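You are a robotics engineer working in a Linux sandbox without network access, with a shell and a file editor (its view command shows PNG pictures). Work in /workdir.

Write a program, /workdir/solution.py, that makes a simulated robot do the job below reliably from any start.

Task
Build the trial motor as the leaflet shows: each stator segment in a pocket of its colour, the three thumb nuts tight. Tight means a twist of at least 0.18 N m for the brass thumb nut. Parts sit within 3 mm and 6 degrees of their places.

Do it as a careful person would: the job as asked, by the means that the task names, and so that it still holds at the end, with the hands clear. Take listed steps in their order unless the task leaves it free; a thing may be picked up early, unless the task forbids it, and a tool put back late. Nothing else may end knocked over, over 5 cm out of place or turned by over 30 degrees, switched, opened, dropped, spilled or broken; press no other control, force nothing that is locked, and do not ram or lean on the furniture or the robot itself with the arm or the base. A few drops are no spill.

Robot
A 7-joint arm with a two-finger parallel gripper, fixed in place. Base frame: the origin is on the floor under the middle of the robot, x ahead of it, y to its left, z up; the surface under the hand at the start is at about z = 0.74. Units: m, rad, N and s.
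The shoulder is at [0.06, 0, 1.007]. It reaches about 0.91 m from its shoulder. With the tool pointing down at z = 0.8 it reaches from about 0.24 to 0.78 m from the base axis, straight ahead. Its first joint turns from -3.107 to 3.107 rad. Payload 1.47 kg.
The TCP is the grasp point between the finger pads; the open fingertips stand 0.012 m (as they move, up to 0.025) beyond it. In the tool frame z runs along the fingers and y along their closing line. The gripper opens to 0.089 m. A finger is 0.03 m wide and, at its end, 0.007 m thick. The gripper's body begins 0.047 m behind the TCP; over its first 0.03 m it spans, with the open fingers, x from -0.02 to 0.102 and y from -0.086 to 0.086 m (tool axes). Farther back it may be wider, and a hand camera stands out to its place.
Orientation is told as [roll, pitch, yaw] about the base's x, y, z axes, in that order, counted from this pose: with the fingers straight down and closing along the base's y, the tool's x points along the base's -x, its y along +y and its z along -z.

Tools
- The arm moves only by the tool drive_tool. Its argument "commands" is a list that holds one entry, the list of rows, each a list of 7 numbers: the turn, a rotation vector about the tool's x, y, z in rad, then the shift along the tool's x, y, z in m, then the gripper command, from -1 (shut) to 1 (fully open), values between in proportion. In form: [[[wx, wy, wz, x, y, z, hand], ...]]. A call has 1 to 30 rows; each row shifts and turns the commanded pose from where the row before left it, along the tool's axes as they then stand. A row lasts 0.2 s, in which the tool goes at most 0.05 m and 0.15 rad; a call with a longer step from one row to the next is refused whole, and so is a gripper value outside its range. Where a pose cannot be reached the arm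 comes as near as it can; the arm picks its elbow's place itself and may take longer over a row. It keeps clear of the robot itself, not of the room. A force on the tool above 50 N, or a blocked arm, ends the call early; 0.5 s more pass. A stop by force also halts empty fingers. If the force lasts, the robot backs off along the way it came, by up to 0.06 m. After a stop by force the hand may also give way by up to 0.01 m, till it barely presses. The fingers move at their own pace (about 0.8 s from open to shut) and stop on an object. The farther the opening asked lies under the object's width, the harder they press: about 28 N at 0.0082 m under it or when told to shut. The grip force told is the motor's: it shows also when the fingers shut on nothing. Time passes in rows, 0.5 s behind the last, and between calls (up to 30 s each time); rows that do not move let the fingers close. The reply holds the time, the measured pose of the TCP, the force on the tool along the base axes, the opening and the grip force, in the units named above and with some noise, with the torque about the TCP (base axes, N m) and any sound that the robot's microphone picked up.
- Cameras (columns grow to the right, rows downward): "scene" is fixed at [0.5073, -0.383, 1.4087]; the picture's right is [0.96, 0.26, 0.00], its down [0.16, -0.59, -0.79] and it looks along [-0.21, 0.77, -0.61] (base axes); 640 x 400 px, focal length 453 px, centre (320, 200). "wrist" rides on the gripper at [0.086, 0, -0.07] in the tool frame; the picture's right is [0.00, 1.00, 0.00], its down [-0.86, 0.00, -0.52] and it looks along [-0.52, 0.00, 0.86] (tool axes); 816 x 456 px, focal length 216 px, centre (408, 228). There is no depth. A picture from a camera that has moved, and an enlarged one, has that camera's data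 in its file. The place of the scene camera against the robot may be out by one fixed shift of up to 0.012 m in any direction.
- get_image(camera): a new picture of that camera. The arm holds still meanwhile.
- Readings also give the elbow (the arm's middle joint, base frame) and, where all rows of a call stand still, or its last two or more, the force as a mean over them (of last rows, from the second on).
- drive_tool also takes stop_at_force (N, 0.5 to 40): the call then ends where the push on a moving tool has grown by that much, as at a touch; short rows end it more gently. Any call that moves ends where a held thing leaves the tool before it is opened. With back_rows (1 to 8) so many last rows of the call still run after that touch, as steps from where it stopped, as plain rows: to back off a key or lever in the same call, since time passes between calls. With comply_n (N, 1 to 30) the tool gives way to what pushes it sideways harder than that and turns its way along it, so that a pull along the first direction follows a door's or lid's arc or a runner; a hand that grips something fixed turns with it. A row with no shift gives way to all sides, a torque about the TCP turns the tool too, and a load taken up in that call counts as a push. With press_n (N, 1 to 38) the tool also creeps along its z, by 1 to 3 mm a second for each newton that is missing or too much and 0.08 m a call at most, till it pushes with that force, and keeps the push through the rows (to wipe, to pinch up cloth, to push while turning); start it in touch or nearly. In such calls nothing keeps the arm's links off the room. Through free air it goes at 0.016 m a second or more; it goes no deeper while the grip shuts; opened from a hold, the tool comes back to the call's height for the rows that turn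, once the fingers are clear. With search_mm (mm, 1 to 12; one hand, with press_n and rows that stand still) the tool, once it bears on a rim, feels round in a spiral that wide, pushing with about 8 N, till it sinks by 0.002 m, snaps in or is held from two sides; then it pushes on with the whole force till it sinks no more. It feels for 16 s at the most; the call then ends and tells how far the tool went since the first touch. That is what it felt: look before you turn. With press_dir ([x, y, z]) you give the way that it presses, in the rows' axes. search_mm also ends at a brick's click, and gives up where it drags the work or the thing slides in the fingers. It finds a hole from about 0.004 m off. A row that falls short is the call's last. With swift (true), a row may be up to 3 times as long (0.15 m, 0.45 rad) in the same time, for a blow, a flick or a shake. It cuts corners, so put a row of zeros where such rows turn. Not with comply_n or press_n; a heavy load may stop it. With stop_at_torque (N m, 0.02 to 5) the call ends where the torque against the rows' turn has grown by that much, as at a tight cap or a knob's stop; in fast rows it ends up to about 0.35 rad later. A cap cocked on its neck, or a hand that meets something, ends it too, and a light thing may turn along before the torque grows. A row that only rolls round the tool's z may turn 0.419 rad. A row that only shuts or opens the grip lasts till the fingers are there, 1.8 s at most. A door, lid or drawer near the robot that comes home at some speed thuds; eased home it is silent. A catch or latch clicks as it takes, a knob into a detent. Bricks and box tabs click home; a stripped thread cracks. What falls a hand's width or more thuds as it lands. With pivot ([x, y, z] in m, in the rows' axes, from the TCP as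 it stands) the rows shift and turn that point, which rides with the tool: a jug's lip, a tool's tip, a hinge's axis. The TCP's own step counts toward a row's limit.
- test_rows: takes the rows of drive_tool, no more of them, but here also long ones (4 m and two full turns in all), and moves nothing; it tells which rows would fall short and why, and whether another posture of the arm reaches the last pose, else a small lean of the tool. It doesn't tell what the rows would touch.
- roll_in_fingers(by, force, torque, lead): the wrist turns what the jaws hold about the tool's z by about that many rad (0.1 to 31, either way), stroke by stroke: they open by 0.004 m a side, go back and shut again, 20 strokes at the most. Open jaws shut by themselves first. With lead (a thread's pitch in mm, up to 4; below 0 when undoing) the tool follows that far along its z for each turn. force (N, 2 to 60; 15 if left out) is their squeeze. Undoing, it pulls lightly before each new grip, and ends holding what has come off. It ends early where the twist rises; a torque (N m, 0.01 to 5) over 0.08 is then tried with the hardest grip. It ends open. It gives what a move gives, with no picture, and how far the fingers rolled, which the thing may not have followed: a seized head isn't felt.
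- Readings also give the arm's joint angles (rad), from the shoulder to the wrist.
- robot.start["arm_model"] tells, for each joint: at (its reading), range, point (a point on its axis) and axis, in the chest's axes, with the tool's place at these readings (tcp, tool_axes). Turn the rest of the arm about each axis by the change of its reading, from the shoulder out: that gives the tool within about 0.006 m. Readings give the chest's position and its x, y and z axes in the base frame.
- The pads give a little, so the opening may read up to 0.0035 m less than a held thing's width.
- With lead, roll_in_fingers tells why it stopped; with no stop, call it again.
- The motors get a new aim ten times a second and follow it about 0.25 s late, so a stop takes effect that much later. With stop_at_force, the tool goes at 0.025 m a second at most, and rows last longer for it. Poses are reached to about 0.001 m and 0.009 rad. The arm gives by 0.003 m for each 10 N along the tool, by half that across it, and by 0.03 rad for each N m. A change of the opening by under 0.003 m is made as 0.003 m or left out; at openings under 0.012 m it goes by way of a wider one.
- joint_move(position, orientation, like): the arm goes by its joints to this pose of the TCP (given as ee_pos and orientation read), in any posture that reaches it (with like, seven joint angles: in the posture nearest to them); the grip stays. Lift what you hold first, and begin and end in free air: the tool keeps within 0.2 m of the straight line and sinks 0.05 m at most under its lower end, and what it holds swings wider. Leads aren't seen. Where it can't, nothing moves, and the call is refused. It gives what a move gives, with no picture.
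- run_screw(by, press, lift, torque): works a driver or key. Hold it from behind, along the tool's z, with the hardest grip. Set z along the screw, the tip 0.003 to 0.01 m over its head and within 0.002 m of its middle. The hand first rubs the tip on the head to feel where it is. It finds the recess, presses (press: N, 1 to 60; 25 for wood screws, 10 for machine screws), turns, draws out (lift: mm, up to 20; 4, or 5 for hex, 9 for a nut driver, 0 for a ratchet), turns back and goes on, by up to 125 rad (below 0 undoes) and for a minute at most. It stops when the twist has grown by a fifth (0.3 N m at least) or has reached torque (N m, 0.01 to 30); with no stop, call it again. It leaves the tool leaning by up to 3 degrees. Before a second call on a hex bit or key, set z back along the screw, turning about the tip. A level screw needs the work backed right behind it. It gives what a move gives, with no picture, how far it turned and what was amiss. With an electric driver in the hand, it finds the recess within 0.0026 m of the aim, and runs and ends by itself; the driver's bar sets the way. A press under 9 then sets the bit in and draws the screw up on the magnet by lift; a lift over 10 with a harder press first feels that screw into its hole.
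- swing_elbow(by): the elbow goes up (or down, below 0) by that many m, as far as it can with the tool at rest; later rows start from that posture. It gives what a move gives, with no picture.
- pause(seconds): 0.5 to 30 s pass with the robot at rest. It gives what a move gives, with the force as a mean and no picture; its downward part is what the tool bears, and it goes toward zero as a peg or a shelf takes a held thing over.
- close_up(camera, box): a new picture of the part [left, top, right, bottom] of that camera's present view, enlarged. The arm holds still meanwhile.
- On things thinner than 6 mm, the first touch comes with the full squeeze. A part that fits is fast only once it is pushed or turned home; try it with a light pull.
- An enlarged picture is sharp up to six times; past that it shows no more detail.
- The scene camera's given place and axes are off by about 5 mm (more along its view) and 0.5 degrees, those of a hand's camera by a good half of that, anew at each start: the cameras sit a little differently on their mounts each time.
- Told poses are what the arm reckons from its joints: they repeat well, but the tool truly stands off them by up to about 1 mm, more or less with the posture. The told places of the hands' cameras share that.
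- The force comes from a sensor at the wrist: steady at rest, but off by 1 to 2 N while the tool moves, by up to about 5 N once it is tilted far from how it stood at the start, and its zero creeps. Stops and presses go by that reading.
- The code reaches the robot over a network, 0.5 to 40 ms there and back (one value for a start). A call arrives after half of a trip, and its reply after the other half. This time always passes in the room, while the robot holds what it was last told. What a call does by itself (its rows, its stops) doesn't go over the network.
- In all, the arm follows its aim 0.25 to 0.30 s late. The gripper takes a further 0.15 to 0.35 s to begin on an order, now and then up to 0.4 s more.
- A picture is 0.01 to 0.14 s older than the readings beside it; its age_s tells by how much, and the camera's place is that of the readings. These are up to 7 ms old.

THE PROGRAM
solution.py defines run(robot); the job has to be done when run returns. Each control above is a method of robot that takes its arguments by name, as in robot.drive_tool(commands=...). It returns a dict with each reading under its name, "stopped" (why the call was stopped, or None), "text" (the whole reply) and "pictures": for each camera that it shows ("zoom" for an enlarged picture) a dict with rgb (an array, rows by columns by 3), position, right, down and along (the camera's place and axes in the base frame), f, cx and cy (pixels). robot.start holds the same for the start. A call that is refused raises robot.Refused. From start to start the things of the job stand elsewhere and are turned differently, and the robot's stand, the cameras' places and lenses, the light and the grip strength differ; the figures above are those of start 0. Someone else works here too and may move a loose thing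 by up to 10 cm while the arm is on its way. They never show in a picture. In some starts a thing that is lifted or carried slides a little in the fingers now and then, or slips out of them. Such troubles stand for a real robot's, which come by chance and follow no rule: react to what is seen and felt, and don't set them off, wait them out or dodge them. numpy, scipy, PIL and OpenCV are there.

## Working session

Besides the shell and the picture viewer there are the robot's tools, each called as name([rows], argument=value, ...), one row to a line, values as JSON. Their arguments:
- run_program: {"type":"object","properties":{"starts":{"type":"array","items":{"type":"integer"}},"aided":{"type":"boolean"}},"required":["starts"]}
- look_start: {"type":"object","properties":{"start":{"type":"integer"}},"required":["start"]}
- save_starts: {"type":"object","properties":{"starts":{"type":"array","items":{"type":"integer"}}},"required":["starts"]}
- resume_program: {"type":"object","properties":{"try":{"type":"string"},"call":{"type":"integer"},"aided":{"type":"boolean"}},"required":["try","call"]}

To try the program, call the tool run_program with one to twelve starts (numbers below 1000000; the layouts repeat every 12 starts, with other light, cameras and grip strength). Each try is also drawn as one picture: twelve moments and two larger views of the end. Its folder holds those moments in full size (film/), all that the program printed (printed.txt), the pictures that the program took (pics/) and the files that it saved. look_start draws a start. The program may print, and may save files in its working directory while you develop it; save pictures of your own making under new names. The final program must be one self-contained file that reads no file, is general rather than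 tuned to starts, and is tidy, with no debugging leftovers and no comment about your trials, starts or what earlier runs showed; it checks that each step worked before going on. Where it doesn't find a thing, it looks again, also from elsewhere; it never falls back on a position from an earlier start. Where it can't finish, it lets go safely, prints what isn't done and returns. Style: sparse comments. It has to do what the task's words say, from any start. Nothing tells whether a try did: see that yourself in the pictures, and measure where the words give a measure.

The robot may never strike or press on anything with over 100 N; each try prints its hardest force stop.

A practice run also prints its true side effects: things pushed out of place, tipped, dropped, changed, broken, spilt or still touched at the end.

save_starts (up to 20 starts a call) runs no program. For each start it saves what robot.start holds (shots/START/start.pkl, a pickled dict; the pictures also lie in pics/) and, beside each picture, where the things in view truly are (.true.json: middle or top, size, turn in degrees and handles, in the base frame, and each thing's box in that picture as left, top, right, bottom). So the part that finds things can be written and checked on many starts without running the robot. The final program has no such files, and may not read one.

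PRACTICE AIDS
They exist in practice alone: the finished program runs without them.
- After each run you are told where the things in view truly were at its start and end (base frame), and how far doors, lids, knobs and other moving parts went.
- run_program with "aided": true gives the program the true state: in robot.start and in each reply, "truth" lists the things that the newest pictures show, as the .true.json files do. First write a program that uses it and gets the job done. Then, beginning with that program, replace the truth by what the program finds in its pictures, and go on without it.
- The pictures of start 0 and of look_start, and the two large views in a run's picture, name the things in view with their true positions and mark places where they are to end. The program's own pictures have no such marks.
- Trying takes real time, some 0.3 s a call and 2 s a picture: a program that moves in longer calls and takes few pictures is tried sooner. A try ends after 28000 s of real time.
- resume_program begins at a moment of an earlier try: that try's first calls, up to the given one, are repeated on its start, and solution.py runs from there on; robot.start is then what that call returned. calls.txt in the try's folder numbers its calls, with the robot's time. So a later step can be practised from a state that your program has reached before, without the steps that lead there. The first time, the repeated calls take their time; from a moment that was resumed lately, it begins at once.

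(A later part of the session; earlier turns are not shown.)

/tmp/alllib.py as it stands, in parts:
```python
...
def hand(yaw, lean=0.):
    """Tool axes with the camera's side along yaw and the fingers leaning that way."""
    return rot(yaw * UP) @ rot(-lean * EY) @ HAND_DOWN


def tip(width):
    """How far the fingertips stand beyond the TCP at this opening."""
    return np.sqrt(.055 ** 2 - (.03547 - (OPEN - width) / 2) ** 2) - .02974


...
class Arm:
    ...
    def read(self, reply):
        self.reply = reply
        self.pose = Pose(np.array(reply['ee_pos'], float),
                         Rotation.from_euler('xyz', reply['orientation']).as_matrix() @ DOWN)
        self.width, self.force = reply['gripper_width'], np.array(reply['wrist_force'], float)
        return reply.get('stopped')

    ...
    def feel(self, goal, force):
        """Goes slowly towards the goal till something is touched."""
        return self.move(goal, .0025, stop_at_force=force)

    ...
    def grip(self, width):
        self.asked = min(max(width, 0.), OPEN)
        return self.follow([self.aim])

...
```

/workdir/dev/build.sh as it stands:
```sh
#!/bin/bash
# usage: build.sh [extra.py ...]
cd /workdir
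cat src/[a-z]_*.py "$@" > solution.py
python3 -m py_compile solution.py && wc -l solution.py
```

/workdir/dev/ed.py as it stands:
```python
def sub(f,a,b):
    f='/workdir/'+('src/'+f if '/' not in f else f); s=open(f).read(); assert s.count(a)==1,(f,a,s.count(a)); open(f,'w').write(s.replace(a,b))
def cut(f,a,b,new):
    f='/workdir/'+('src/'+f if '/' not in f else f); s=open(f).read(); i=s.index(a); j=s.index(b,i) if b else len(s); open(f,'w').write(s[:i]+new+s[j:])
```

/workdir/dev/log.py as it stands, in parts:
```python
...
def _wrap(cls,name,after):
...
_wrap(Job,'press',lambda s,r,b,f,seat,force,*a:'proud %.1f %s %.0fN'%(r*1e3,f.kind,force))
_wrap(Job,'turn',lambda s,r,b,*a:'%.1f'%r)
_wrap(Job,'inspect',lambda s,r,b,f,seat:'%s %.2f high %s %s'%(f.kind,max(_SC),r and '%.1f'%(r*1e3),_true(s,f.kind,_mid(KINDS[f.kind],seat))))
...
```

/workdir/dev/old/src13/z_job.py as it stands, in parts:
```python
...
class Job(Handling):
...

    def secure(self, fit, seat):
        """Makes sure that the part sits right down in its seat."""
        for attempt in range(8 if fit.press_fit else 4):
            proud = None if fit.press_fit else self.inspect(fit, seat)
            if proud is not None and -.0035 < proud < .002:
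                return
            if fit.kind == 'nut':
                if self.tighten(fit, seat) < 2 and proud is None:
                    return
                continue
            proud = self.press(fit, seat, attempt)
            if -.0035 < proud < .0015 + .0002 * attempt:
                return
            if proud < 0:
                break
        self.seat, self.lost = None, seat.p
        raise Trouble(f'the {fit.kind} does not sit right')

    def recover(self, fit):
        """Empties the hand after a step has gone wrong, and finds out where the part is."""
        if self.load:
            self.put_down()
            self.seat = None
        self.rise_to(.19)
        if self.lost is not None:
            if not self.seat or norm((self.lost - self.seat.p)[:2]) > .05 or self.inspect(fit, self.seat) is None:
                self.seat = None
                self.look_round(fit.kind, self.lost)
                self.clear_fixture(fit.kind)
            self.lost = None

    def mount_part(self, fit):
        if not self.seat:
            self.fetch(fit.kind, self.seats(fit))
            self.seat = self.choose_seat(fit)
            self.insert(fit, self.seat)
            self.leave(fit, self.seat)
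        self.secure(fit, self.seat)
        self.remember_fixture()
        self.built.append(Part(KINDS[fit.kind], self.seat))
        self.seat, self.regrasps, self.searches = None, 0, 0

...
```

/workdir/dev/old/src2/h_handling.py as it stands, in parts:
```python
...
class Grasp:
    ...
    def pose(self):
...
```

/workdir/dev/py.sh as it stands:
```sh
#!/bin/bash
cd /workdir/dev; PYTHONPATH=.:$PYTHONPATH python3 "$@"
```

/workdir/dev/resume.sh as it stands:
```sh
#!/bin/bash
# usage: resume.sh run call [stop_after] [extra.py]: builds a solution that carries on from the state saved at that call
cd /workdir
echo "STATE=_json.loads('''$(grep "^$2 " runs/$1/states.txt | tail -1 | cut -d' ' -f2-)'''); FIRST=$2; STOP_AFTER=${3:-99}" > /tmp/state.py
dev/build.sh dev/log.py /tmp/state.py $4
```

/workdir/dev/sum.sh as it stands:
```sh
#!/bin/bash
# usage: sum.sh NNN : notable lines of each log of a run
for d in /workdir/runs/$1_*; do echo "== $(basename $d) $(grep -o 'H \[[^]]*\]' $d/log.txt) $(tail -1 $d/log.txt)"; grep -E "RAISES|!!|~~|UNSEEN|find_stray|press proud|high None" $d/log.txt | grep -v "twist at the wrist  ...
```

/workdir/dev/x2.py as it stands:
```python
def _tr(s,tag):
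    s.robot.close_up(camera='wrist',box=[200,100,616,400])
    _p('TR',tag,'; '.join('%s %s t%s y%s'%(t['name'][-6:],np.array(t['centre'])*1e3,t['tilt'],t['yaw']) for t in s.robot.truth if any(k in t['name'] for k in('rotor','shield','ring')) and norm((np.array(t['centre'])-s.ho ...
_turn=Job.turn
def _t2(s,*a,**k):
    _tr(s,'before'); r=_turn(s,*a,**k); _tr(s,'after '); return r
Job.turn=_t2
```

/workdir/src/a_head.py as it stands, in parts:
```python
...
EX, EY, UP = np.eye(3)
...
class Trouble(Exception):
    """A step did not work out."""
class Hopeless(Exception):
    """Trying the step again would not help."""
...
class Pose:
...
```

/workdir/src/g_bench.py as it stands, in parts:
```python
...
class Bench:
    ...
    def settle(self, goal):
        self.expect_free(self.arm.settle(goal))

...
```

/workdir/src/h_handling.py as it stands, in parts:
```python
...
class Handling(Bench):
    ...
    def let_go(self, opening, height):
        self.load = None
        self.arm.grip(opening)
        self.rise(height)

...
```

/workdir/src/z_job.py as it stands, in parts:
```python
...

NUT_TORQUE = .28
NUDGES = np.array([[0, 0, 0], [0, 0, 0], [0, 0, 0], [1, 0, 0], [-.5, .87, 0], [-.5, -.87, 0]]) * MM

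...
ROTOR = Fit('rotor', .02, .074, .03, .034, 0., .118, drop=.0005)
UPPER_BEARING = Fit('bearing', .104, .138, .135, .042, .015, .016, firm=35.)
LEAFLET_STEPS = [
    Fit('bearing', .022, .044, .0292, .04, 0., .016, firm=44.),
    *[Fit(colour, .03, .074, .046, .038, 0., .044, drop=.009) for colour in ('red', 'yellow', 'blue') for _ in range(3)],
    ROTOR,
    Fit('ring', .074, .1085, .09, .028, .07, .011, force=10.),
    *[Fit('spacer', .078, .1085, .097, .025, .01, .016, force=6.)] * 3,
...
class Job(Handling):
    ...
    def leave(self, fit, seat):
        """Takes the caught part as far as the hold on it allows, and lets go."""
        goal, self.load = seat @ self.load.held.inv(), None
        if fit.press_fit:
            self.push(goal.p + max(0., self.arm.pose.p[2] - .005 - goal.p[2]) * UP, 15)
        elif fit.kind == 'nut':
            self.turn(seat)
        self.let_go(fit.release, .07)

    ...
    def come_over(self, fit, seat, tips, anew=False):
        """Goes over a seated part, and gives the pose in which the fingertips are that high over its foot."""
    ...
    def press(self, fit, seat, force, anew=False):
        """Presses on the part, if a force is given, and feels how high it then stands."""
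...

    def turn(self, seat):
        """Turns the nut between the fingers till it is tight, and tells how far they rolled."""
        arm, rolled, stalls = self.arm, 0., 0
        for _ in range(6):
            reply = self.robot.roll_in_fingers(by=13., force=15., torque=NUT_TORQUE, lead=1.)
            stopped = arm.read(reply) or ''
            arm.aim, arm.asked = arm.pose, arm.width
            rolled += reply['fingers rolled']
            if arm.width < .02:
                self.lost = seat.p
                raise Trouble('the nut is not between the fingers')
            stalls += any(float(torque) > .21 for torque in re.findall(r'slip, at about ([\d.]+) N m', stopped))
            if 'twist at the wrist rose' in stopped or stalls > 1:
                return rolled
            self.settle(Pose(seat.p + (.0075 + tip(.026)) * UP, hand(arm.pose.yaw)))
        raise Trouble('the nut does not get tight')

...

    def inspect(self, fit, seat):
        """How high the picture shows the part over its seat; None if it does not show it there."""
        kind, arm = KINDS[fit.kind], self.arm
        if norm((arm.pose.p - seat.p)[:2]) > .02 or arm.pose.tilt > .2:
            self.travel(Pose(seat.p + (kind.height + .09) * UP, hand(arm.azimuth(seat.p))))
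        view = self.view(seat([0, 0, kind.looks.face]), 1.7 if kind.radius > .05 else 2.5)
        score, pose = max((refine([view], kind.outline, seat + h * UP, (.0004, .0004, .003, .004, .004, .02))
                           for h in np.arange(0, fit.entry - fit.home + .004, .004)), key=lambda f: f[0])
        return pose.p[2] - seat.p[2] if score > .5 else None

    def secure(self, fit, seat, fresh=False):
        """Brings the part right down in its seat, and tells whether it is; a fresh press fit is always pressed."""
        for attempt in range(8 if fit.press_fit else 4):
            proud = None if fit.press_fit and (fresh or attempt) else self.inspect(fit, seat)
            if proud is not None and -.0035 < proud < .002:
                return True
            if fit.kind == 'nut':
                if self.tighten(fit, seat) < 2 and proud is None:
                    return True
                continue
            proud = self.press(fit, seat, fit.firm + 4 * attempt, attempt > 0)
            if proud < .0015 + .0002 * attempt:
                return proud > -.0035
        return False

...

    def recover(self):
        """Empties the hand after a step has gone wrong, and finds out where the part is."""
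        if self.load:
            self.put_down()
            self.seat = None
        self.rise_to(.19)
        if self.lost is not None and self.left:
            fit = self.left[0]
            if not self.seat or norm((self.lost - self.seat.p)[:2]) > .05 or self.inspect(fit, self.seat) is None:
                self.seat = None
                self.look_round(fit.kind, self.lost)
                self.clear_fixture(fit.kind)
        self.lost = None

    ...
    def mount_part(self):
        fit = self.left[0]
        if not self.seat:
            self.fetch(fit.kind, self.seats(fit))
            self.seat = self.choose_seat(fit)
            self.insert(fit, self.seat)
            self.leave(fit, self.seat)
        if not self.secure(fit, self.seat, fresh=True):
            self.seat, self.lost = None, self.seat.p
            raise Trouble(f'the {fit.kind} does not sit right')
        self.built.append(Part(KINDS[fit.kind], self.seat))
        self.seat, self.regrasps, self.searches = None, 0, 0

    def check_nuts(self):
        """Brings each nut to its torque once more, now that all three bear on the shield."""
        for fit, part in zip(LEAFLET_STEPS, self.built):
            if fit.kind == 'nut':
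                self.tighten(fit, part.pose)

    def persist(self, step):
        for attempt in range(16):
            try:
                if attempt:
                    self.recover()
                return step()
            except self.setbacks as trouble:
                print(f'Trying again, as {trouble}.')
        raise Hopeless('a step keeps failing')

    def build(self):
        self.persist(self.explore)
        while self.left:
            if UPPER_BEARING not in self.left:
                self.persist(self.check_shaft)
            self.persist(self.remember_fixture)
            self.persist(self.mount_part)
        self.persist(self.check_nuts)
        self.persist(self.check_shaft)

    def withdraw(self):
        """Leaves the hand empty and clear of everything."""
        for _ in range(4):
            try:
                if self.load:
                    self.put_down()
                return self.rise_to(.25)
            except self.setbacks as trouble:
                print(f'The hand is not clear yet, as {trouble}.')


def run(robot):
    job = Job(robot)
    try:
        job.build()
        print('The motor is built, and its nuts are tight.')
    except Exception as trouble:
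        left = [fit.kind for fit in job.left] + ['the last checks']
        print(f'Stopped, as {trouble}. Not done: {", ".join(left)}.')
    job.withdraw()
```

```bash
cd /workdir; cat > dev/e1.py <<'EOF'
from ed import *
f='z_job.py'
sub(f,'''NUT_TORQUE = .28
''','''NUT_TORQUE, SNUG = .28, .04
RUN_DOWN = [(13., NUT_TORQUE), (13., NUT_TORQUE), (5., NUT_TORQUE), (8., SNUG)]
TIGHTEN = [(13., NUT_TORQUE)] * 6
''')
sub(f,'''            self.turn(seat)
        self.let_go''','''            self.turn(seat, RUN_DOWN)
        self.let_go''')
cut(f,'    def turn(','    def inspect(','''    def turn(self, seat, stages):
        """Rolls the nut by stages of angle and torque; tells after what angle it resisted, if it did."""
        arm, rolled, stalls = self.arm, 0., 0
        for angle, torque in stages:
            if rolled:
                self.settle(Pose(seat.p + (.0075 + tip(.026)) * UP, hand(arm.pose.yaw)))
            reply = self.robot.roll_in_fingers(by=angle, force=15., torque=torque, lead=1.)
            stopped = arm.read(reply) or ''
            arm.aim, arm.asked = arm.pose, arm.width
            rolled += reply['fingers rolled']
            if arm.width < .02:
                self.lost = seat.p
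                raise Trouble('the nut is not between the fingers')
            stalls += any(float(twist) > .21 for twist in re.findall(r'slip, at about ([\\d.]+) N m', stopped))
            if 'twist at the wrist rose' in stopped or stalls > 1:
                return rolled

    def tighten(self, fit, seat):
        """Takes a nut that is on its stud, turns it tight and tells by what angle."""
        goal = self.come_over(fit, seat, .006)
        if self.arm.feel(goal, 5):
            raise Trouble('the fingers do not get round the nut')
        rolled = self.turn(seat, TIGHTEN)
        if rolled is None:
            raise Trouble('the nut does not get tight')
        self.let_go(fit.release, .07)
        return rolled

''')
cut(f,'    def secure(','    def recover(','''    def secure(self, fit, seat):
        """Brings the part right down in its seat, and tells whether it is."""
        for attempt in range(8 if fit.press_fit else 4):
            proud = None if fit.press_fit else self.inspect(fit, seat)
            if proud is not None and -.0035 < proud < .002:
                return True
            if fit.kind == 'nut':
                if self.tighten(fit, seat) < 2 and proud is None:
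                    return True
                continue
            proud = self.press(fit, seat, fit.firm + 4 * attempt, attempt > 0)
            if proud < .0015 + .0002 * attempt:
                return proud > -.0035
        return False

    def lower_rotor(self, seat, proud, anew):
        """Takes a raised rotor by its shaft, which sets it upright, and brings it down."""
        arm, fit = self.arm, replace(ROTOR, pusher=.03)
        goal = self.come_over(fit, seat, fit.top + proud - .015, anew) + (tip(.012) - tip(fit.pusher)) * UP
        arm.feel(goal, 4)
        arm.grip(0.)
        arm.feel(goal + .002 * UP, 15)
        arm.feel(goal + -proud * UP, 15)
        self.let_go(fit.pusher, .06)
        self.press(ROTOR, seat, UPPER_BEARING.firm)

    def check_shaft(self):
        """Feels whether the rotor and the upper bearing are still right down, and brings them back if they are not."""
        rotor, bearing = (self.built[LEAFLET_STEPS.index(fit)].pose for fit in (ROTOR, UPPER_BEARING))
        for attempt in range(6):
            proud = self.press(ROTOR, rotor, 0)
            if proud > .002:
                self.lower_rotor(rotor, proud, attempt > 0)
            elif abs(self.press(UPPER_BEARING, bearing, 0)) > .002:
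                self.secure(UPPER_BEARING, bearing)
            elif proud > -.0035:
                return
        raise Hopeless('the rotor and the upper bearing do not sit right')

''')
sub(f,"self.secure(fit, self.seat, fresh=True)","self.secure(fit, self.seat)")
cut(f,'    def check_nuts(','    def persist(','''    def tighten_nuts(self):
        """Goes round twice, with all three nuts down on the shield, so that it is clamped evenly."""
        for fit, part in 2 * list(zip(LEAFLET_STEPS, self.built)):
            if fit.kind == 'nut':
                self.tighten(fit, part.pose)

''')
cut(f,'        while self.left:','    def withdraw(','''        for fit in self.left:
            self.persist(self.remember_fixture)
            self.persist(self.mount_part)
            if fit is UPPER_BEARING:
                self.persist(self.check_shaft)
        self.persist(self.tighten_nuts)
        self.persist(self.check_shaft)

''')
sub(f,"['the last checks']","['tightening the nuts and checking the shaft']")
sub('dev/log.py',"_wrap(Job,'turn',lambda s,r,b,*a:'%.1f'%r)","_wrap(Job,'turn',lambda s,r,b,*a:'%s'%(r and round(r,1)))")
EOF
dev/py.sh e1.py; cp -r src dev/old/src14; dev/resume.sh 051_start1050 545
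```

```text
2101 solution.py
```

resume_program(try="051_start1050", call=545)

```text
start 1050: the program ran to its end; ended at 1759 s after 176 calls; force stops 0; side effects: none; picture: runs/061_start1050/film.png
truly, at the start (base frame, m): trial motor housing middle [0.378, 0.449, 0.794], turned -45.0 degrees; red stator segment middle [0.221, 0.427, 0.762], turned -35.0 degrees; yellow stator segment middle [0.294, 0.251, 0.762], turned -129.0 degrees; blue stator segment middle [0.015, 0.661, 0.762], turned -30.0 degrees; red stator segment middle [0.333, 0.675, 0.762], turned 76.0 degrees; yellow stator segment middle [0.175, 0.39, 0.762], turned -96.0 degrees; blue stator segment middle [0.445, 0.589, 0.762], turned 31.0 degrees; red stator segment middle [0.16, 0.811, 0.762], turned 131.0 degrees; yellow stator segment middle [0.258, 0.725, 0.762], turned 5.0 degrees; blue stator segment middle [0.484, 0.542, 0.762], turned -9.0 degrees; motor bearing middle [0.281, 0.346, 0.748], turned -173.0 degrees; motor bearing middle [0.16, 0.53, 0.748], turned 113.0 degrees; magnet rotor middle [0.788, 0.199, 0.764], turned -119.0 degrees; terminal ring middle [0.431, 0.208, 0.749], turned -177.0 degrees; three-armed end shield middle [0.573, 0.37, 0.749], turned -73.0 degrees; white spacer middle [0.724, 0.355, 0.748], turned -71.0 degrees
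truly, at the end (base frame, m): trial motor housing middle [0.378, 0.449, 0.794], turned -45.0 degrees; red stator segment middle [0.407, 0.479, 0.792], turned -45.0 degrees; yellow stator segment middle [0.382, 0.49, 0.792], turned -5.0 degrees; blue stator segment middle [0.419, 0.453, 0.792], turned -85.0 degrees; red stator segment middle [0.34, 0.459, 0.792], turned 75.0 degrees; blue stator segment middle [0.355, 0.483, 0.792], turned 35.0 degrees; red stator segment middle [0.389, 0.41, 0.792], turned -165.0 degrees; yellow stator segment middle [0.342, 0.432, 0.792], turned 115.0 degrees; blue stator segment middle [0.361, 0.412, 0.792], turned 155.0 degrees; motor bearing middle [0.379, 0.45, 0.852], turned -165.0 degrees; magnet rotor middle [0.379, 0.45, 0.819], turned -124.0 degrees; terminal ring middle [0.37, 0.441, 0.822], turned -165.0 degrees; three-armed end shield middle [0.39, 0.445, 0.843], turned -45.0 degrees; white spacer middle [0.406, 0.51, 0.826], turned -44.0 degrees; brass thumb nut middle [0.311, 0.443, 0.848], turned 158.0 degrees; brass thumb nut middle [0.407, 0.51, 0.848], turned -103.0 degrees
The motor is built, and its nuts are tight.
```

```bash
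cd /workdir; d=$(ls -d runs/*_start1050 | tail -1); echo $d; grep -v '!!.*twist at' $d/log.txt | cut -c1-110
```

```text
runs/061_start1050
#549 ---- nut
#551 t1091 notice nut96(642,185) nut92(550,98) | 2
#551 t1091 approach nut92(550,98) lean 0.00 tw 1.1 cost 0.0 open 42 suits 1 rights () 
#555 t1098 take w26.5 F[ 0.  -0.1 -0.6] q[-0.1  0.1  1. ]
#557 t1102 measure_load  0.91>0.91 d[0.1 0.3 0.2] r[-0.   0.1  0. ] w26.5 
#559 t1105 foot 106.0 F[ 0.6  0.8 -2. ]
   roll 13.003 6 [311.9 442.9 877.6]
   roll 13.003 5 [312.3 442.5 871.3]
   roll 4.992 3 [311.5 442.9 871.4]
   roll 4.328 6 [311.9 443.1 872.1]
#566 t1282 turn 35.3
#569 t1284 inspect nut 0.64 high -0.4 
   joint_move #571 [ 1.   0.1  0.   1.7 -0.   1.3 -2. ]
#578 ---- nut
#580 t1301 notice nut91(643,185) | 1
#580 t1301 approach nut91(643,185) lean 0.00 tw -1.4 cost 0.0 open 42 suits 1 rights () 
#587 t1311 take w26.5 F[-0.1 -0.4 -0.4] q[-0.3  0.3 -1.5]
#589 t1315 measure_load  0.88>0.88 d[-0.5  0.1  0.1] r[-0.  0. -0.] w26.5 
#591 t1318 foot 106.5 F[0.6 0.3 0.4]
   roll 13.003 5 [406.7 509.3 877.6]
   roll 13.003 6 [406.6 509.7 870.4]
   roll 4.992 3 [406.6 509.9 871.7]
   roll 0.035 2 [406.3 509.6 872.9]
#598 t1454 turn 31.0
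#601 t1456 inspect nut 0.91 high 0.4 
   roll 0.017 2 [416.6 394.4 870.6]
#606 t1476 turn 0.0
   roll 2.234 3 [310.9 442.9 870.4]
#613 t1514 turn 2.2
   roll 6.493 5 [406.5 509.4 868.8]
#619 t1560 turn 6.5
   roll 0.017 2 [416.6 394.1 871.1]
#625 t1580 turn 0.0
   roll 0.017 2 [311.7 442.7 870.6]
#632 t1603 turn 0.0
   joint_move #637 [ 1.   0.1  0.1  1.7 -0.   1.3 -1.4]
   roll 0.017 2 [406.6 510.2 870.2]
#642 t1629 turn 0.0
#650 t1643 press proud 7.4 rotor 0N
#673 t1677 push left 12.3 w0.0
#676 t1681 press proud 7.1 rotor 35N
#684 t1696 press proud 7.4 rotor 0N
#705 t1731 push left 4.9 w0.0
#708 t1735 press proud 0.0 rotor 35N
#713 t1745 press proud -0.1 rotor 0N
#720 t1757 press proud -0.1 bearing 0N
cpu 3
```

```bash
cd /workdir; dev/build.sh dev/log.py dev/x2.py
```

```text
2107 solution.py
```

run_program(starts=[1044,1049,1051,1052,1053,1054,1055,1056], aided=true)

```text
start 1044: the program ran to its end; ended at 1699 s after 691 calls; force stops 0; side effects: none; picture: runs/062_start1044/film.png
truly, at the start (base frame, m): trial motor housing middle [0.308, 0.449, 0.794], turned -45.0 degrees; red stator segment middle [0.45, 0.518, 0.762], turned -33.0 degrees; yellow stator segment middle [0.125, 0.451, 0.762], turned -56.0 degrees; blue stator segment middle [0.125, 0.668, 0.762], turned -125.0 degrees; red stator segment middle [0.214, 0.609, 0.762], turned -87.0 degrees; yellow stator segment middle [0.214, 0.704, 0.762], turned -6.0 degrees; blue stator segment middle [-0.052, 0.567, 0.762], turned -65.0 degrees; red stator segment middle [0.091, 0.533, 0.762], turned 35.0 degrees; yellow stator segment middle [0.347, 0.639, 0.762], turned -59.0 degrees; blue stator segment middle [0.052, 0.685, 0.762], turned -120.0 degrees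; motor bearing middle [0.02, 0.504, 0.748], turned 162.0 degrees; motor bearing middle [0.237, 0.367, 0.748], turned 118.0 degrees; magnet rotor middle [0.629, 0.214, 0.799], turned 55.0 degrees; terminal ring middle [0.337, 0.265, 0.749], turned 153.0 degrees; three-armed end shield middle [0.506, 0.388, 0.749], turned 25.0 degrees; white spacer middle [0.463, 0.162, 0.748], turned 165.0 degrees
truly, at the end (base frame, m): trial motor housing middle [0.308, 0.449, 0.794], turned -45.0 degrees; red stator segment middle [0.336, 0.479, 0.792], turned -45.0 degrees; yellow stator segment middle [0.341, 0.426, 0.792], turned -125.0 degrees; blue stator segment middle [0.29, 0.412, 0.792], turned 155.0 degrees; red stator segment middle [0.318, 0.409, 0.792], turned -165.0 degrees; yellow stator segment middle [0.27, 0.432, 0.792], turned 115.0 degrees; blue stator segment middle [0.284, 0.483, 0.792], turned 35.0 degrees; red stator segment middle [0.268, 0.459, 0.792], turned 75.0 degrees; yellow stator segment middle [0.311, 0.49, 0.792], turned -5.0 degrees; blue stator segment middle [0.348, 0.453, 0.792], turned -85.0 degrees; motor bearing middle [0.307, 0.45, 0.852], turned 138.0 degrees; magnet rotor middle [0.308, 0.45, 0.819], turned 98.0 degrees; terminal ring middle [0.299, 0.441, 0.822], turned -165.0 degrees; three-armed end shield middle [0.305, 0.462, 0.843], turned 75.0 degrees; white spacer middle [0.336, 0.51, 0.826], turned -161.0 degrees; white spacer middle [0.346, 0.395, 0.826], turned -80.0 degrees
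Trying again, as the blue has left the fingers.
Trying again, as the blue has left the fingers.
Trying again, as the nut has left the fingers.
The motor is built, and its nuts are tight.

start 1049: the program ran to its end; ended at 1816 s after 742 calls; force stops 1, the hardest at 58 N; side effects: none; picture: runs/062_start1049/film.png
truly, at the start (base frame, m): trial motor housing middle [0.449, 0.449, 0.794], turned -45.0 degrees; red stator segment middle [0.292, 0.51, 0.762], turned 128.0 degrees; yellow stator segment middle [0.173, 0.702, 0.762], turned 10.0 degrees; blue stator segment middle [0.401, 0.794, 0.762], turned 98.0 degrees; red stator segment middle [0.106, 0.622, 0.762], turned 162.0 degrees; yellow stator segment middle [0.337, 0.619, 0.762], turned 100.0 degrees; blue stator segment middle [0.476, 0.64, 0.762], turned -105.0 degrees; red stator segment middle [0.35, 0.386, 0.762], turned 20.0 degrees; yellow stator segment middle [0.324, 0.722, 0.762], turned 125.0 degrees; blue stator segment middle [0.126, 0.536, 0.762], turned -103.0 degrees; motor bearing middle [0.253, 0.399, 0.748], turned 95.0 degrees; motor bearing middle [0.361, 0.291, 0.748], turned -135.0 degrees; magnet rotor middle [0.853, 0.196, 0.764], turned -125.0 degrees; terminal ring middle [0.555, 0.22, 0.749], turned 35.0 degrees; three-armed end shield middle [0.708, 0.354, 0.749], turned 36.0 degrees; white spacer middle [0.706, 0.142, 0.748], turned -103.0 degrees
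truly, at the end (base frame, m): trial motor housing middle [0.449, 0.449, 0.794], turned -45.0 degrees; red stator segment middle [0.478, 0.478, 0.792], turned -46.0 degrees; yellow stator segment middle [0.452, 0.489, 0.792], turned -5.0 degrees; blue stator segment middle [0.426, 0.483, 0.792], turned 35.0 degrees; red stator segment middle [0.46, 0.41, 0.792], turned -165.0 degrees; blue stator segment middle [0.431, 0.412, 0.792], turned 155.0 degrees; yellow stator segment middle [0.483, 0.426, 0.792], turned -126.0 degrees; blue stator segment middle [0.489, 0.453, 0.792], turned -85.0 degrees; motor bearing middle [0.449, 0.449, 0.852], turned -129.0 degrees; magnet rotor middle [0.448, 0.449, 0.819], turned 4.0 degrees; terminal ring middle [0.446, 0.462, 0.822], turned 75.0 degrees; three-armed end shield middle [0.446, 0.462, 0.843], turned 76.0 degrees; white spacer middle [0.477, 0.51, 0.826], turned 23.0 degrees; white spacer middle [0.382, 0.443, 0.826], turned -51.0 degrees; white spacer middle [0.487, 0.395, 0.826], turned 94.0 degrees; brass thumb nut middle [0.382, 0.443, 0.848], turned 158.0 degrees
Trying again, as the yellow has left the fingers.
Trying again, as the shield has left the fingers.
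Trying again, as the nut has left the fingers.
The motor is built, and its nuts are tight.

start 1051: the program ran to its end; ended at 2083 s after 908 calls; force stops 0; side effects: none; picture: runs/062_start1051/film.png
truly, at the start (base frame, m): trial motor housing middle [0.414, 0.414, 0.794], turned -45.0 degrees; red stator segment middle [0.238, 0.634, 0.762], turned 121.0 degrees; yellow stator segment middle [0.321, 0.57, 0.762], turned 26.0 degrees; blue stator segment middle [0.502, 0.554, 0.762], turned -83.0 degrees; red stator segment middle [0.313, 0.287, 0.762], turned -131.0 degrees; yellow stator segment middle [0.433, 0.667, 0.762], turned 62.0 degrees; blue stator segment middle [0.137, 0.629, 0.762], turned 50.0 degrees; red stator segment middle [0.281, 0.382, 0.762], turned 45.0 degrees; yellow stator segment middle [0.027, 0.658, 0.762], turned 42.0 degrees; blue stator segment middle [0.184, 0.516, 0.762], turned 130.0 degrees; motor bearing middle [0.035, 0.563, 0.748], turned 45.0 degrees; motor bearing middle [0.574, 0.285, 0.748], turned 141.0 degrees; magnet rotor middle [0.69, 0.284, 0.799], turned -120.0 degrees; terminal ring middle [0.47, 0.207, 0.749], turned -30.0 degrees; three-armed end shield middle [0.606, 0.422, 0.749], turned -113.0 degrees; white spacer middle [0.645, 0.137, 0.748], turned 85.0 degrees
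truly, at the end (base frame, m): trial motor housing middle [0.414, 0.414, 0.794], turned -45.0 degrees; red stator segment middle [0.424, 0.374, 0.792], turned -164.0 degrees; yellow stator segment middle [0.377, 0.396, 0.792], turned 115.0 degrees; red stator segment middle [0.442, 0.442, 0.792], turned -45.0 degrees; blue stator segment middle [0.391, 0.446, 0.792], turned 35.0 degrees; red stator segment middle [0.375, 0.424, 0.792], turned 75.0 degrees; yellow stator segment middle [0.417, 0.454, 0.792], turned -5.0 degrees; blue stator segment middle [0.397, 0.377, 0.792], turned 155.0 degrees; motor bearing middle [0.414, 0.414, 0.852], turned 162.0 degrees; magnet rotor middle [0.414, 0.414, 0.819], turned -88.0 degrees; terminal ring middle [0.425, 0.411, 0.822], turned -45.0 degrees; three-armed end shield middle [0.404, 0.405, 0.843], turned -165.0 degrees; white spacer middle [0.347, 0.407, 0.826], turned -140.0 degrees; white spacer middle [0.442, 0.475, 0.826], turned -29.0 degrees; white spacer middle [0.452, 0.359, 0.826], turned 37.0 degrees; brass thumb nut middle [0.442, 0.474, 0.848], turned 104.0 degrees
Trying again, as the red has left the fingers.
Trying again, as the red has left the fingers.
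Trying again, as the yellow has left the fingers.
Trying again, as the blue has left the fingers.
Trying again, as the blue has left the fingers.
Trying again, as the spacer has left the fingers.
Trying again, as the shield has left the fingers.
Trying again, as the nut has left the fingers.
The motor is built, and its nuts are tight.

start 1052: the program ran to its end; ended at 1701 s after 692 calls; force stops 0; side effects: none; picture: runs/062_start1052/film.png
truly, at the start (base frame, m): trial motor housing middle [0.535, 0.15, 0.794], turned -90.0 degrees; red stator segment middle [0.391, 0.238, 0.762], turned -167.0 degrees; yellow stator segment middle [0.393, 0.515, 0.762], turned -66.0 degrees; blue stator segment middle [0.7, 0.511, 0.762], turned -126.0 degrees; red stator segment middle [0.398, 0.361, 0.762], turned 118.0 degrees; yellow stator segment middle [0.412, 0.446, 0.762], turned 128.0 degrees; blue stator segment middle [0.329, 0.266, 0.762], turned -111.0 degrees; red stator segment middle [0.507, 0.293, 0.762], turned -22.0 degrees; yellow stator segment middle [0.616, 0.442, 0.762], turned 127.0 degrees; blue stator segment middle [0.601, 0.291, 0.762], turned -130.0 degrees; motor bearing middle [0.691, 0.343, 0.748], turned -75.0 degrees; motor bearing middle [0.578, 0.366, 0.748], turned 47.0 degrees; magnet rotor middle [0.367, 0.045, 0.799], turned 28.0 degrees; terminal ring middle [0.463, -0.117, 0.749], turned 2.0 degrees; three-armed end shield middle [0.643, -0.043, 0.749], turned -118.0 degrees; white spacer middle [0.538, -0.228, 0.748], turned -30.0 degrees
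truly, at the end (base frame, m): trial motor housing middle [0.535, 0.15, 0.794], turned -90.0 degrees; red stator segment middle [0.514, 0.114, 0.792], turned 150.0 degrees; yellow stator segment middle [0.542, 0.109, 0.792], turned -170.0 degrees; blue stator segment middle [0.542, 0.19, 0.792], turned -10.0 degrees; red stator segment middle [0.515, 0.185, 0.792], turned 30.0 degrees; yellow stator segment middle [0.496, 0.164, 0.792], turned 69.0 degrees; blue stator segment middle [0.496, 0.136, 0.792], turned 110.0 degrees; red stator segment middle [0.576, 0.15, 0.792], turned -90.0 degrees; yellow stator segment middle [0.567, 0.176, 0.792], turned -50.0 degrees; blue stator segment middle [0.567, 0.123, 0.792], turned -130.0 degrees; motor bearing middle [0.535, 0.15, 0.852], turned -83.0 degrees; magnet rotor middle [0.535, 0.15, 0.819], turned 43.0 degrees; terminal ring middle [0.542, 0.16, 0.822], turned 30.0 degrees; three-armed end shield middle [0.541, 0.138, 0.843], turned -90.0 degrees; white spacer middle [0.598, 0.172, 0.826], turned -128.0 degrees; brass thumb nut middle [0.523, 0.084, 0.848], turned -175.0 degrees
Trying again, as the red is not between the fingers.
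Trying again, as the blue has left the fingers.
Trying again, as the nut has left the fingers.
The motor is built, and its nuts are tight.

start 1053: the program ran to its end; ended at 1602 s after 628 calls; force stops 0; side effects: none; picture: runs/062_start1053/film.png
truly, at the start (base frame, m): trial motor housing middle [0.449, 0.308, 0.794], turned -45.0 degrees; red stator segment middle [0.539, 0.501, 0.762], turned -23.0 degrees; yellow stator segment middle [0.202, 0.599, 0.762], turned 13.0 degrees; blue stator segment middle [0.313, 0.519, 0.762], turned 129.0 degrees; red stator segment middle [0.581, 0.423, 0.762], turned 39.0 degrees; yellow stator segment middle [0.242, 0.504, 0.762], turned 30.0 degrees; blue stator segment middle [0.124, 0.418, 0.762], turned -175.0 degrees; red stator segment middle [0.119, 0.577, 0.762], turned 20.0 degrees; yellow stator segment middle [0.392, 0.448, 0.762], turned -146.0 degrees; blue stator segment middle [0.194, 0.341, 0.762], turned 38.0 degrees; motor bearing middle [0.151, 0.507, 0.748], turned 105.0 degrees; motor bearing middle [0.341, 0.206, 0.748], turned 152.0 degrees; magnet rotor middle [0.64, -0.07, 0.799], turned 6.0 degrees; terminal ring middle [0.474, 0.077, 0.749], turned -10.0 degrees; three-armed end shield middle [0.658, 0.209, 0.749], turned -29.0 degrees; white spacer middle [0.709, 0.092, 0.748], turned 141.0 degrees
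truly, at the end (base frame, m): trial motor housing middle [0.449, 0.308, 0.794], turned -45.0 degrees; red stator segment middle [0.478, 0.337, 0.792], turned -45.0 degrees; blue stator segment middle [0.432, 0.27, 0.792], turned 155.0 degrees; red stator segment middle [0.46, 0.268, 0.792], turned -165.0 degrees; yellow stator segment middle [0.412, 0.291, 0.792], turned 115.0 degrees; blue stator segment middle [0.425, 0.341, 0.792], turned 35.0 degrees; red stator segment middle [0.409, 0.318, 0.792], turned 75.0 degrees; yellow stator segment middle [0.482, 0.284, 0.792], turned -125.0 degrees; blue stator segment middle [0.489, 0.311, 0.792], turned -85.0 degrees; motor bearing middle [0.45, 0.308, 0.852], turned 56.0 degrees; magnet rotor middle [0.45, 0.308, 0.819], turned 46.0 degrees; terminal ring middle [0.446, 0.321, 0.822], turned 75.0 degrees; three-armed end shield middle [0.462, 0.303, 0.843], turned -45.0 degrees; white spacer middle [0.382, 0.301, 0.826], turned -126.0 degrees; brass thumb nut middle [0.487, 0.253, 0.848], turned -12.0 degrees; brass thumb nut middle [0.382, 0.302, 0.848], turned 85.0 degrees
The motor is built, and its nuts are tight.

start 1054: the program ran to its end; ended at 1724 s after 720 calls; force stops 0; side effects: none; picture: runs/062_start1054/film.png
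truly, at the start (base frame, m): trial motor housing middle [0.449, 0.449, 0.794], turned -45.0 degrees; red stator segment middle [0.232, 0.708, 0.762], turned 140.0 degrees; yellow stator segment middle [0.178, 0.624, 0.762], turned -15.0 degrees; blue stator segment middle [0.306, 0.516, 0.762], turned -53.0 degrees; red stator segment middle [0.374, 0.553, 0.762], turned 150.0 degrees; yellow stator segment middle [0.158, 0.792, 0.762], turned -141.0 degrees; blue stator segment middle [0.564, 0.513, 0.762], turned -120.0 degrees; red stator segment middle [0.067, 0.689, 0.762], turned -83.0 degrees; yellow stator segment middle [0.438, 0.611, 0.762], turned -70.0 degrees; blue stator segment middle [0.262, 0.598, 0.762], turned -66.0 degrees; motor bearing middle [0.14, 0.501, 0.748], turned 81.0 degrees; motor bearing middle [0.263, 0.381, 0.748], turned -53.0 degrees; magnet rotor middle [0.83, 0.162, 0.799], turned -123.0 degrees; terminal ring middle [0.531, 0.247, 0.749], turned -137.0 degrees; three-armed end shield middle [0.644, 0.393, 0.749], turned -42.0 degrees; white spacer middle [0.735, -0.012, 0.748], turned 59.0 degrees
truly, at the end (base frame, m): trial motor housing middle [0.449, 0.449, 0.794], turned -45.0 degrees; red stator segment middle [0.41, 0.459, 0.792], turned 75.0 degrees; yellow stator segment middle [0.453, 0.49, 0.792], turned -4.0 degrees; blue stator segment middle [0.432, 0.412, 0.792], turned 155.0 degrees; blue stator segment middle [0.426, 0.482, 0.792], turned 35.0 degrees; red stator segment middle [0.478, 0.478, 0.792], turned -45.0 degrees; yellow stator segment middle [0.482, 0.426, 0.792], turned -125.0 degrees; blue stator segment middle [0.49, 0.452, 0.792], turned -85.0 degrees; motor bearing middle [0.45, 0.449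, 0.852], turned 58.0 degrees; magnet rotor middle [0.45, 0.449, 0.819], turned -97.0 degrees; terminal ring middle [0.439, 0.441, 0.822], turned -165.0 degrees; three-armed end shield middle [0.462, 0.445, 0.843], turned -45.0 degrees; white spacer middle [0.383, 0.443, 0.826], turned 117.0 degrees; white spacer middle [0.488, 0.394, 0.826], turned 93.0 degrees; white spacer middle [0.478, 0.51, 0.826], turned -23.0 degrees; brass thumb nut middle [0.382, 0.443, 0.848], turned 42.0 degrees
Trying again, as the bearing has left the fingers.
Trying again, as the red has left the fingers.
Trying again, as the red has left the fingers.
The motor is built, and its nuts are tight.

start 1055: the program ran to its end; ended at 1769 s after 730 calls; force stops 0; side effects: none; picture: runs/062_start1055/film.png
truly, at the start (base frame, m): trial motor housing middle [0.414, 0.414, 0.794], turned -45.0 degrees; red stator segment middle [0.247, 0.491, 0.762], turned 47.0 degrees; yellow stator segment middle [0.284, 0.691, 0.762], turned 11.0 degrees; blue stator segment middle [0.373, 0.692, 0.762], turned 157.0 degrees; red stator segment middle [0.122, 0.695, 0.762], turned -52.0 degrees; yellow stator segment middle [0.496, 0.496, 0.762], turned -33.0 degrees; blue stator segment middle [0.192, 0.414, 0.762], turned 89.0 degrees; red stator segment middle [0.337, 0.556, 0.762], turned -137.0 degrees; yellow stator segment middle [0.13, 0.54, 0.762], turned -91.0 degrees; blue stator segment middle [0.427, 0.602, 0.762], turned -24.0 degrees; motor bearing middle [0.117, 0.469, 0.748], turned -120.0 degrees; motor bearing middle [0.323, 0.635, 0.748], turned -67.0 degrees; magnet rotor middle [0.797, 0.163, 0.799], turned 37.0 degrees; terminal ring middle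 [0.423, 0.241, 0.749], turned 138.0 degrees; three-armed end shield middle [0.598, 0.351, 0.749], turned 120.0 degrees; white spacer middle [0.491, 0.065, 0.748], turned 36.0 degrees
truly, at the end (base frame, m): trial motor housing middle [0.414, 0.414, 0.794], turned -45.0 degrees; red stator segment middle [0.374, 0.424, 0.792], turned 75.0 degrees; blue stator segment middle [0.397, 0.377, 0.792], turned 155.0 degrees; red stator segment middle [0.443, 0.443, 0.792], turned -45.0 degrees; yellow stator segment middle [0.417, 0.455, 0.792], turned -4.0 degrees; blue stator segment middle [0.39, 0.448, 0.792], turned 35.0 degrees; red stator segment middle [0.424, 0.375, 0.792], turned -165.0 degrees; yellow stator segment middle [0.447, 0.39, 0.792], turned -125.0 degrees; blue stator segment middle [0.454, 0.417, 0.792], turned -85.0 degrees; motor bearing middle [0.414, 0.414, 0.852], turned -76.0 degrees; magnet rotor middle [0.414, 0.414, 0.819], turned 66.0 degrees; terminal ring middle [0.405, 0.405, 0.822], turned -165.0 degrees; three-armed end shield middle [0.404, 0.406, 0.843], turned -165.0 degrees; white spacer middle [0.347, 0.408, 0.826], turned 84.0 degrees; white spacer middle [0.452, 0.359, 0.826], turned 46.0 degrees; white spacer middle [0.442, 0.475, 0.826], turned 137.0 degrees
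Trying again, as the red has left the fingers.
Trying again, as the yellow has left the fingers.
Trying again, as the yellow has left the fingers.
The motor is built, and its nuts are tight.

start 1056: the program ran to its end; ended at 1214 s after 666 calls; force stops 1, the hardest at 158 N; side effects: none; picture: runs/062_start1056/film.png
truly, at the start (base frame, m): trial motor housing middle [0.308, 0.449, 0.794], turned -45.0 degrees; red stator segment middle [0.45, 0.518, 0.762], turned -33.0 degrees; yellow stator segment middle [0.125, 0.451, 0.762], turned -56.0 degrees; blue stator segment middle [0.125, 0.668, 0.762], turned -125.0 degrees; red stator segment middle [0.214, 0.609, 0.762], turned -87.0 degrees; yellow stator segment middle [0.214, 0.704, 0.762], turned -6.0 degrees; blue stator segment middle [-0.052, 0.567, 0.762], turned -65.0 degrees; red stator segment middle [0.091, 0.533, 0.762], turned 35.0 degrees; yellow stator segment middle [0.347, 0.639, 0.762], turned -59.0 degrees; blue stator segment middle [0.052, 0.685, 0.762], turned -120.0 degrees; motor bearing middle [0.02, 0.504, 0.748], turned 162.0 degrees; motor bearing middle [0.237, 0.367, 0.748], turned 118.0 degrees; magnet rotor middle [0.629, 0.214, 0.799], turned 55.0 degrees; terminal ring middle [0.337, 0.265, 0.749], turned 153.0 degrees; three-armed end shield middle [0.506, 0.388, 0.749], turned 25.0 degrees; white spacer middle [0.463, 0.162, 0.748], turned 165.0 degrees
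truly, at the end (base frame, m): trial motor housing middle [0.308, 0.449, 0.794], turned -45.0 degrees; yellow stator segment middle [0.311, 0.49, 0.792], turned -5.0 degrees; blue stator segment middle [0.29, 0.412, 0.792], turned 155.0 degrees; red stator segment middle [0.318, 0.409, 0.792], turned -165.0 degrees; yellow stator segment middle [0.271, 0.432, 0.792], turned 115.0 degrees; blue stator segment middle [0.348, 0.453, 0.792], turned -85.0 degrees; red stator segment middle [0.268, 0.46, 0.792], turned 75.0 degrees; yellow stator segment middle [0.341, 0.426, 0.792], turned -126.0 degrees; blue stator segment middle [0.284, 0.483, 0.792], turned 35.0 degrees; motor bearing middle [0.015, 0.526, 0.756], turned -170.0 degrees; magnet rotor middle [0.308, 0.45, 0.819], turned 96.0 degrees; terminal ring middle [0.299, 0.441, 0.822], turned -165.0 degrees; three-armed end shield middle [0.506, 0.388, 0.749], turned 25.0 degrees; white spacer middle [0.346, 0.394, 0.826], turned -166.0 degrees; white spacer middle [0.453, 0.322, 0.747], turned -23.0 degrees; white spacer middle [0.241, 0.443, 0.826], turned -26.0 degrees
Trying again, as the bearing has left the fingers.
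Trying again, as the red has left the fingers.
Trying again, as the spacer has left the fingers.
Trying again, as the spacer has left the fingers.
Trying again, as the spacer is not found in reach.
Stopped, as no spacer part is found. Not done: spacer, shield, bearing, nut, nut, nut, tightening the nuts and checking the shaft.
```

```bash
cd /workdir; dev/sum.sh 062 150 6; sed -n '/---- spacer/,$p' runs/062_start1056/log.txt | head -60 | cut -c1-170
```

```text
== 062_start1044 H [307.  448.9 739.5] cpu 60
== 062_start1049 H [449.8 448.9 739.6] cpu 57
   !! #66 drive_tool stopped in row 13: the force on the tool passed its limit at 58 N (the readings are from after the stop); the 
== 062_start1051 H [414.1 414.3 740.1] cpu 85
   ~~ #335 heard: thud
#337 t612 inspect blue 0.18 high None 
   ~~ #781 heard: thud
#791 t1674 find_stray [495.8 317.7 739.1] size [28.3 25.6 26.9] 
== 062_start1052 H [535.  148.9 739.3] cpu 58
#114 t196 take RAISES the red is not between the fingers [398.  360.6 802. ] w45.6
== 062_start1053 H [449.4 307.  739.8] cpu 44
== 062_start1054 H [449.4 448.9 739.9] cpu 54
#534 t908 press proud 18.4 bearing 35N
== 062_start1055 H [412.8 414.  739.8] cpu 61
   ~~ #190 heard: thud
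#192 t330 inspect yellow 0.12 high None 
== 062_start1056 H [308.1 449.7 740. ] cpu 109
   !! #84 drive_tool stopped in row 1: the force on the tool passed its limit at 158 N (the readings are from after the stop); the 
#585 t1047 approach RAISES the spacer is not found in reach [399.3 433.7 954.5] w88.7
#379 ---- spacer
#381 t680 notice nut81(516,151) spa100(421,98) spa100(463,161) | 8
#381 t680 approach spa100(421,98) lean 0.00 tw -1.3 cost 0.0 open 31 suits 1 rights () 
#387 t688 take w13.9 F[-0.3 -0.1 -0.2] q[-0.2  0.  -1.3]
   !! #388 drive_tool stopped in row 12: the held thing left the tool; the commanded pose is now the measured one
#391 t695 notice shi79(500,378) nut/0/92(521,146) spa100(463,161) spa/0/93(367,316) | 8
   fit area -52 start [333.6 418.6 867. ] tilt 20
#395 t700 find_stray none
#395 ---- spacer
#397 t706 notice nut94(585,150) nut93(516,152) spa100(616,98) | 8
#397 t706 approach spa100(616,98) lean 0.00 tw -1.4 cost 0.0 open 31 suits 1 rights () 
#401 t712 take w15.0 F[-0.4 -0.2 -0.3] q[-0.2  0.1 -1.5]
#403 t717 measure_load  1.00>1.00 d[ 0.   0.4 -0.1] r[-0.  0.  0.] w15.0 
#405 t722 foot 78.6 F[-0.6 -0.1  0. ]
#408 t725 inspect spacer 0.81 high 1.5 
#415 ---- spacer
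#417 t737 notice nut95(515,151) nut82(585,150) spa100(463,162) | 7
#417 t737 approach spa100(463,162) lean 0.00 tw -1.5 cost 0.0 open 31 suits 1 rights () true-est [-0.3 -0.2  0. ] yaw 165.0 tilt 0
#422 t744 take w14.3 F[-0.4 -0.4 -0.1] q[-0.1  0.  -1.5]
#424 t748 measure_load  0.95>0.98 d[-0.2  0.2 -0.1] r[-0.  0. -0.] w14.3 true-est [-0.5 -0.4 -0.5] yaw -167.0 tilt 0
#428 t754 foot 78.6 F[-0.3 -0.4  0. ]
#431 t757 inspect spacer 0.83 high -0.1 true-est [-0.5 -0.8  0. ] yaw -166.0 tilt 0
#436 ---- spacer
#439 t772 notice spa/0/75(367,315) | 6
#439 t772 approach spa/0/75(367,315) lean 0.00 tw 1.7 cost 0.0 open 31 suits 0 rights (1.05,) 
#444 t779 take w13.9 F[-0.2 -0.2 -0.2] q[-0.2  0.1  1.6]
   !! #445 drive_tool stopped in row 15: the held thing left the tool; the commanded pose is now the measured one
#445 t782 put_down RAISES the spacer has left the fingers [442.9 275.4 839.5] w0.0
#448 t789 notice shi87(499,378) | 5
#451 t796 notice shi93(499,377) nut/0/92(589,145) nut89(515,151) | 5
   fit area -45 start [330.8 427.1 887. ] tilt 162
#455 t802 find_stray none
#455 ---- spacer
   joint_move #459 [ 1.7 -0.1  0.1  2.   0.   1.3  1.6]
   joint_move #469 [ 0.5 -0.1  0.   2.   0.   1.3  1.6]
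#475 t833 take_stock 6 shi84(499,378) bea/0/90(16,527) nut99(516,151) nut87(566,-29) nut80(585,150) spa/0/70(684,-327) sta94(608,262) leaflet [397.9 712.2 740. ]
#477 t841 notice  | 5
#479 t845 notice  | 5
#482 t853 notice  | 5
#499 t881 take_stock 5 shi79(499,378) bea/0/84(15,527) nut84(516,152) nut87(567,-30) nut78(585,150) sta100(608,262) leaflet [397.9 712.2 740. ]
   fit area -205 start [308.1 280.  755. ] tilt 34
#504 t895 find_stray none
   joint_move #507 [ 1.9 -0.3 -0.1  2.1 -0.   1.3 -1.6]
   joint_move #516 [ 0.7 -0.3 -0.1  2.1 -0.   1.3 -1.5]
#522 t922 take_stock 6 shi84(500,377) bea/0/91(17,527) nut82(516,151) nut80(566,-31) nut83(585,149) spa76(766,-336) sta95(609,261) leaflet [397.9 712.2 740. ]
   joint_move #523 [-0.3 -0.3 -0.1  2.1 -0.   1.3 -1.5]
#525 t933 notice  | 5
#527 t938 notice  | 5
#530 t946 notice  | 5
   joint_move #544 [ 1.1  0.1  0.   1.7 -0.   1.3 -1.6]
#548 t972 take_stock 6 shi85(499,377) bea/0/78(17,527) nut86(516,151) nut81(585,150) nut86(567,-31) spa66(743,-486) sta98(608,261) leaflet [397.9 712.2 740. ]
#551 t989 notice  | 5
#553 t995 notice  | 5
#556 t1002 notice  | 5
   joint_move #558 [-0.5  0.1 -0.   1.7  0.   1.3  1.6]
   joint_move #570 [ 0.7 -0.1  0.   2.   0.   1.3  1.6]
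#576 t1030 take_stock 5 shi86(499,378) bea/0/96(16,526) nut100(516,151) nut88(566,-30) nut87(585,150) sta94(608,261) leaflet [397.9 712.2 740. ]
   joint_move #578 [ 1.6 -0.1  0.2  2.   0.   1.3  1.6]
   fit area -51 start [361.9 429.9 819. ] tilt 24
#585 t1047 find_stray none
```

```bash
cd /workdir; for d in runs/062_*; do echo -n "$(basename $d): "; grep "^TR" $d/log.txt | sed -E 's/.*rotor \[[^]]* ([0-9.]+)\] t([0-9]+) y([-0-9.]+).*/\1:\3/' | grep -v '^TR' | uniq | tr '\n' ' '; echo; grep -E " turn " $d/log.txt | awk '{printf "%s ",$4}'; grep -E "inspect nut" $d/log.txt | awk '{printf "h%s ",$7}';  grep -E "press proud.* 0N" $d/log.txt | awk '{printf "p%s ",$5}'; echo; done
```

```text
062_start1044: 819.:98.0 
35.8 36.0 37.0 0.4 1.5 1.5 0.0 0.0 0.0 h-0.1 h-0.8 h-0.3 p-0.2 p0.4 p-0.4 p0.3 
062_start1049: 819.:4.0 
35.7 35.0 37.6 2.0 0.5 6.5 0.0 0.0 0.0 h-0.6 h-0.9 h-0.4 p-0.0 p0.3 p0.1 p0.2 
062_start1051: 819.:-88.0 
35.6 37.0 36.2 0.5 1.4 1.5 0.0 0.0 0.0 h-0.7 h-0.5 h-1.0 p-0.1 p0.1 p-0.2 p-0.1 
062_start1052: 819.:43.0 
35.5 36.2 36.8 2.0 3.4 0.5 0.0 0.0 0.0 h-0.9 h-0.8 h-0.2 p-0.1 p0.5 p-0.1 p0.2 
062_start1053: 819.:46.0 
36.0 36.8 35.9 4.9 0.2 1.4 0.0 0.3 0.3 h-0.8 h-0.5 h-0.2 p0.3 p0.2 p0.1 p0.3 
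062_start1054: 819.:-97.0 
35.8 35.9 37.1 1.6 1.8 0.2 0.0 0.0 0.5 h-0.9 h-0.7 h-0.6 p-0.1 p0.3 p0.1 p0.4 
062_start1055: 819.:66.0 
35.9 35.3 31.1 0.5 2.3 7.5 0.0 0.0 0.0 h-0.0 h-0.8 h0.8 p-0.0 p0.5 p-0.1 p0.3 
062_start1056: 
```

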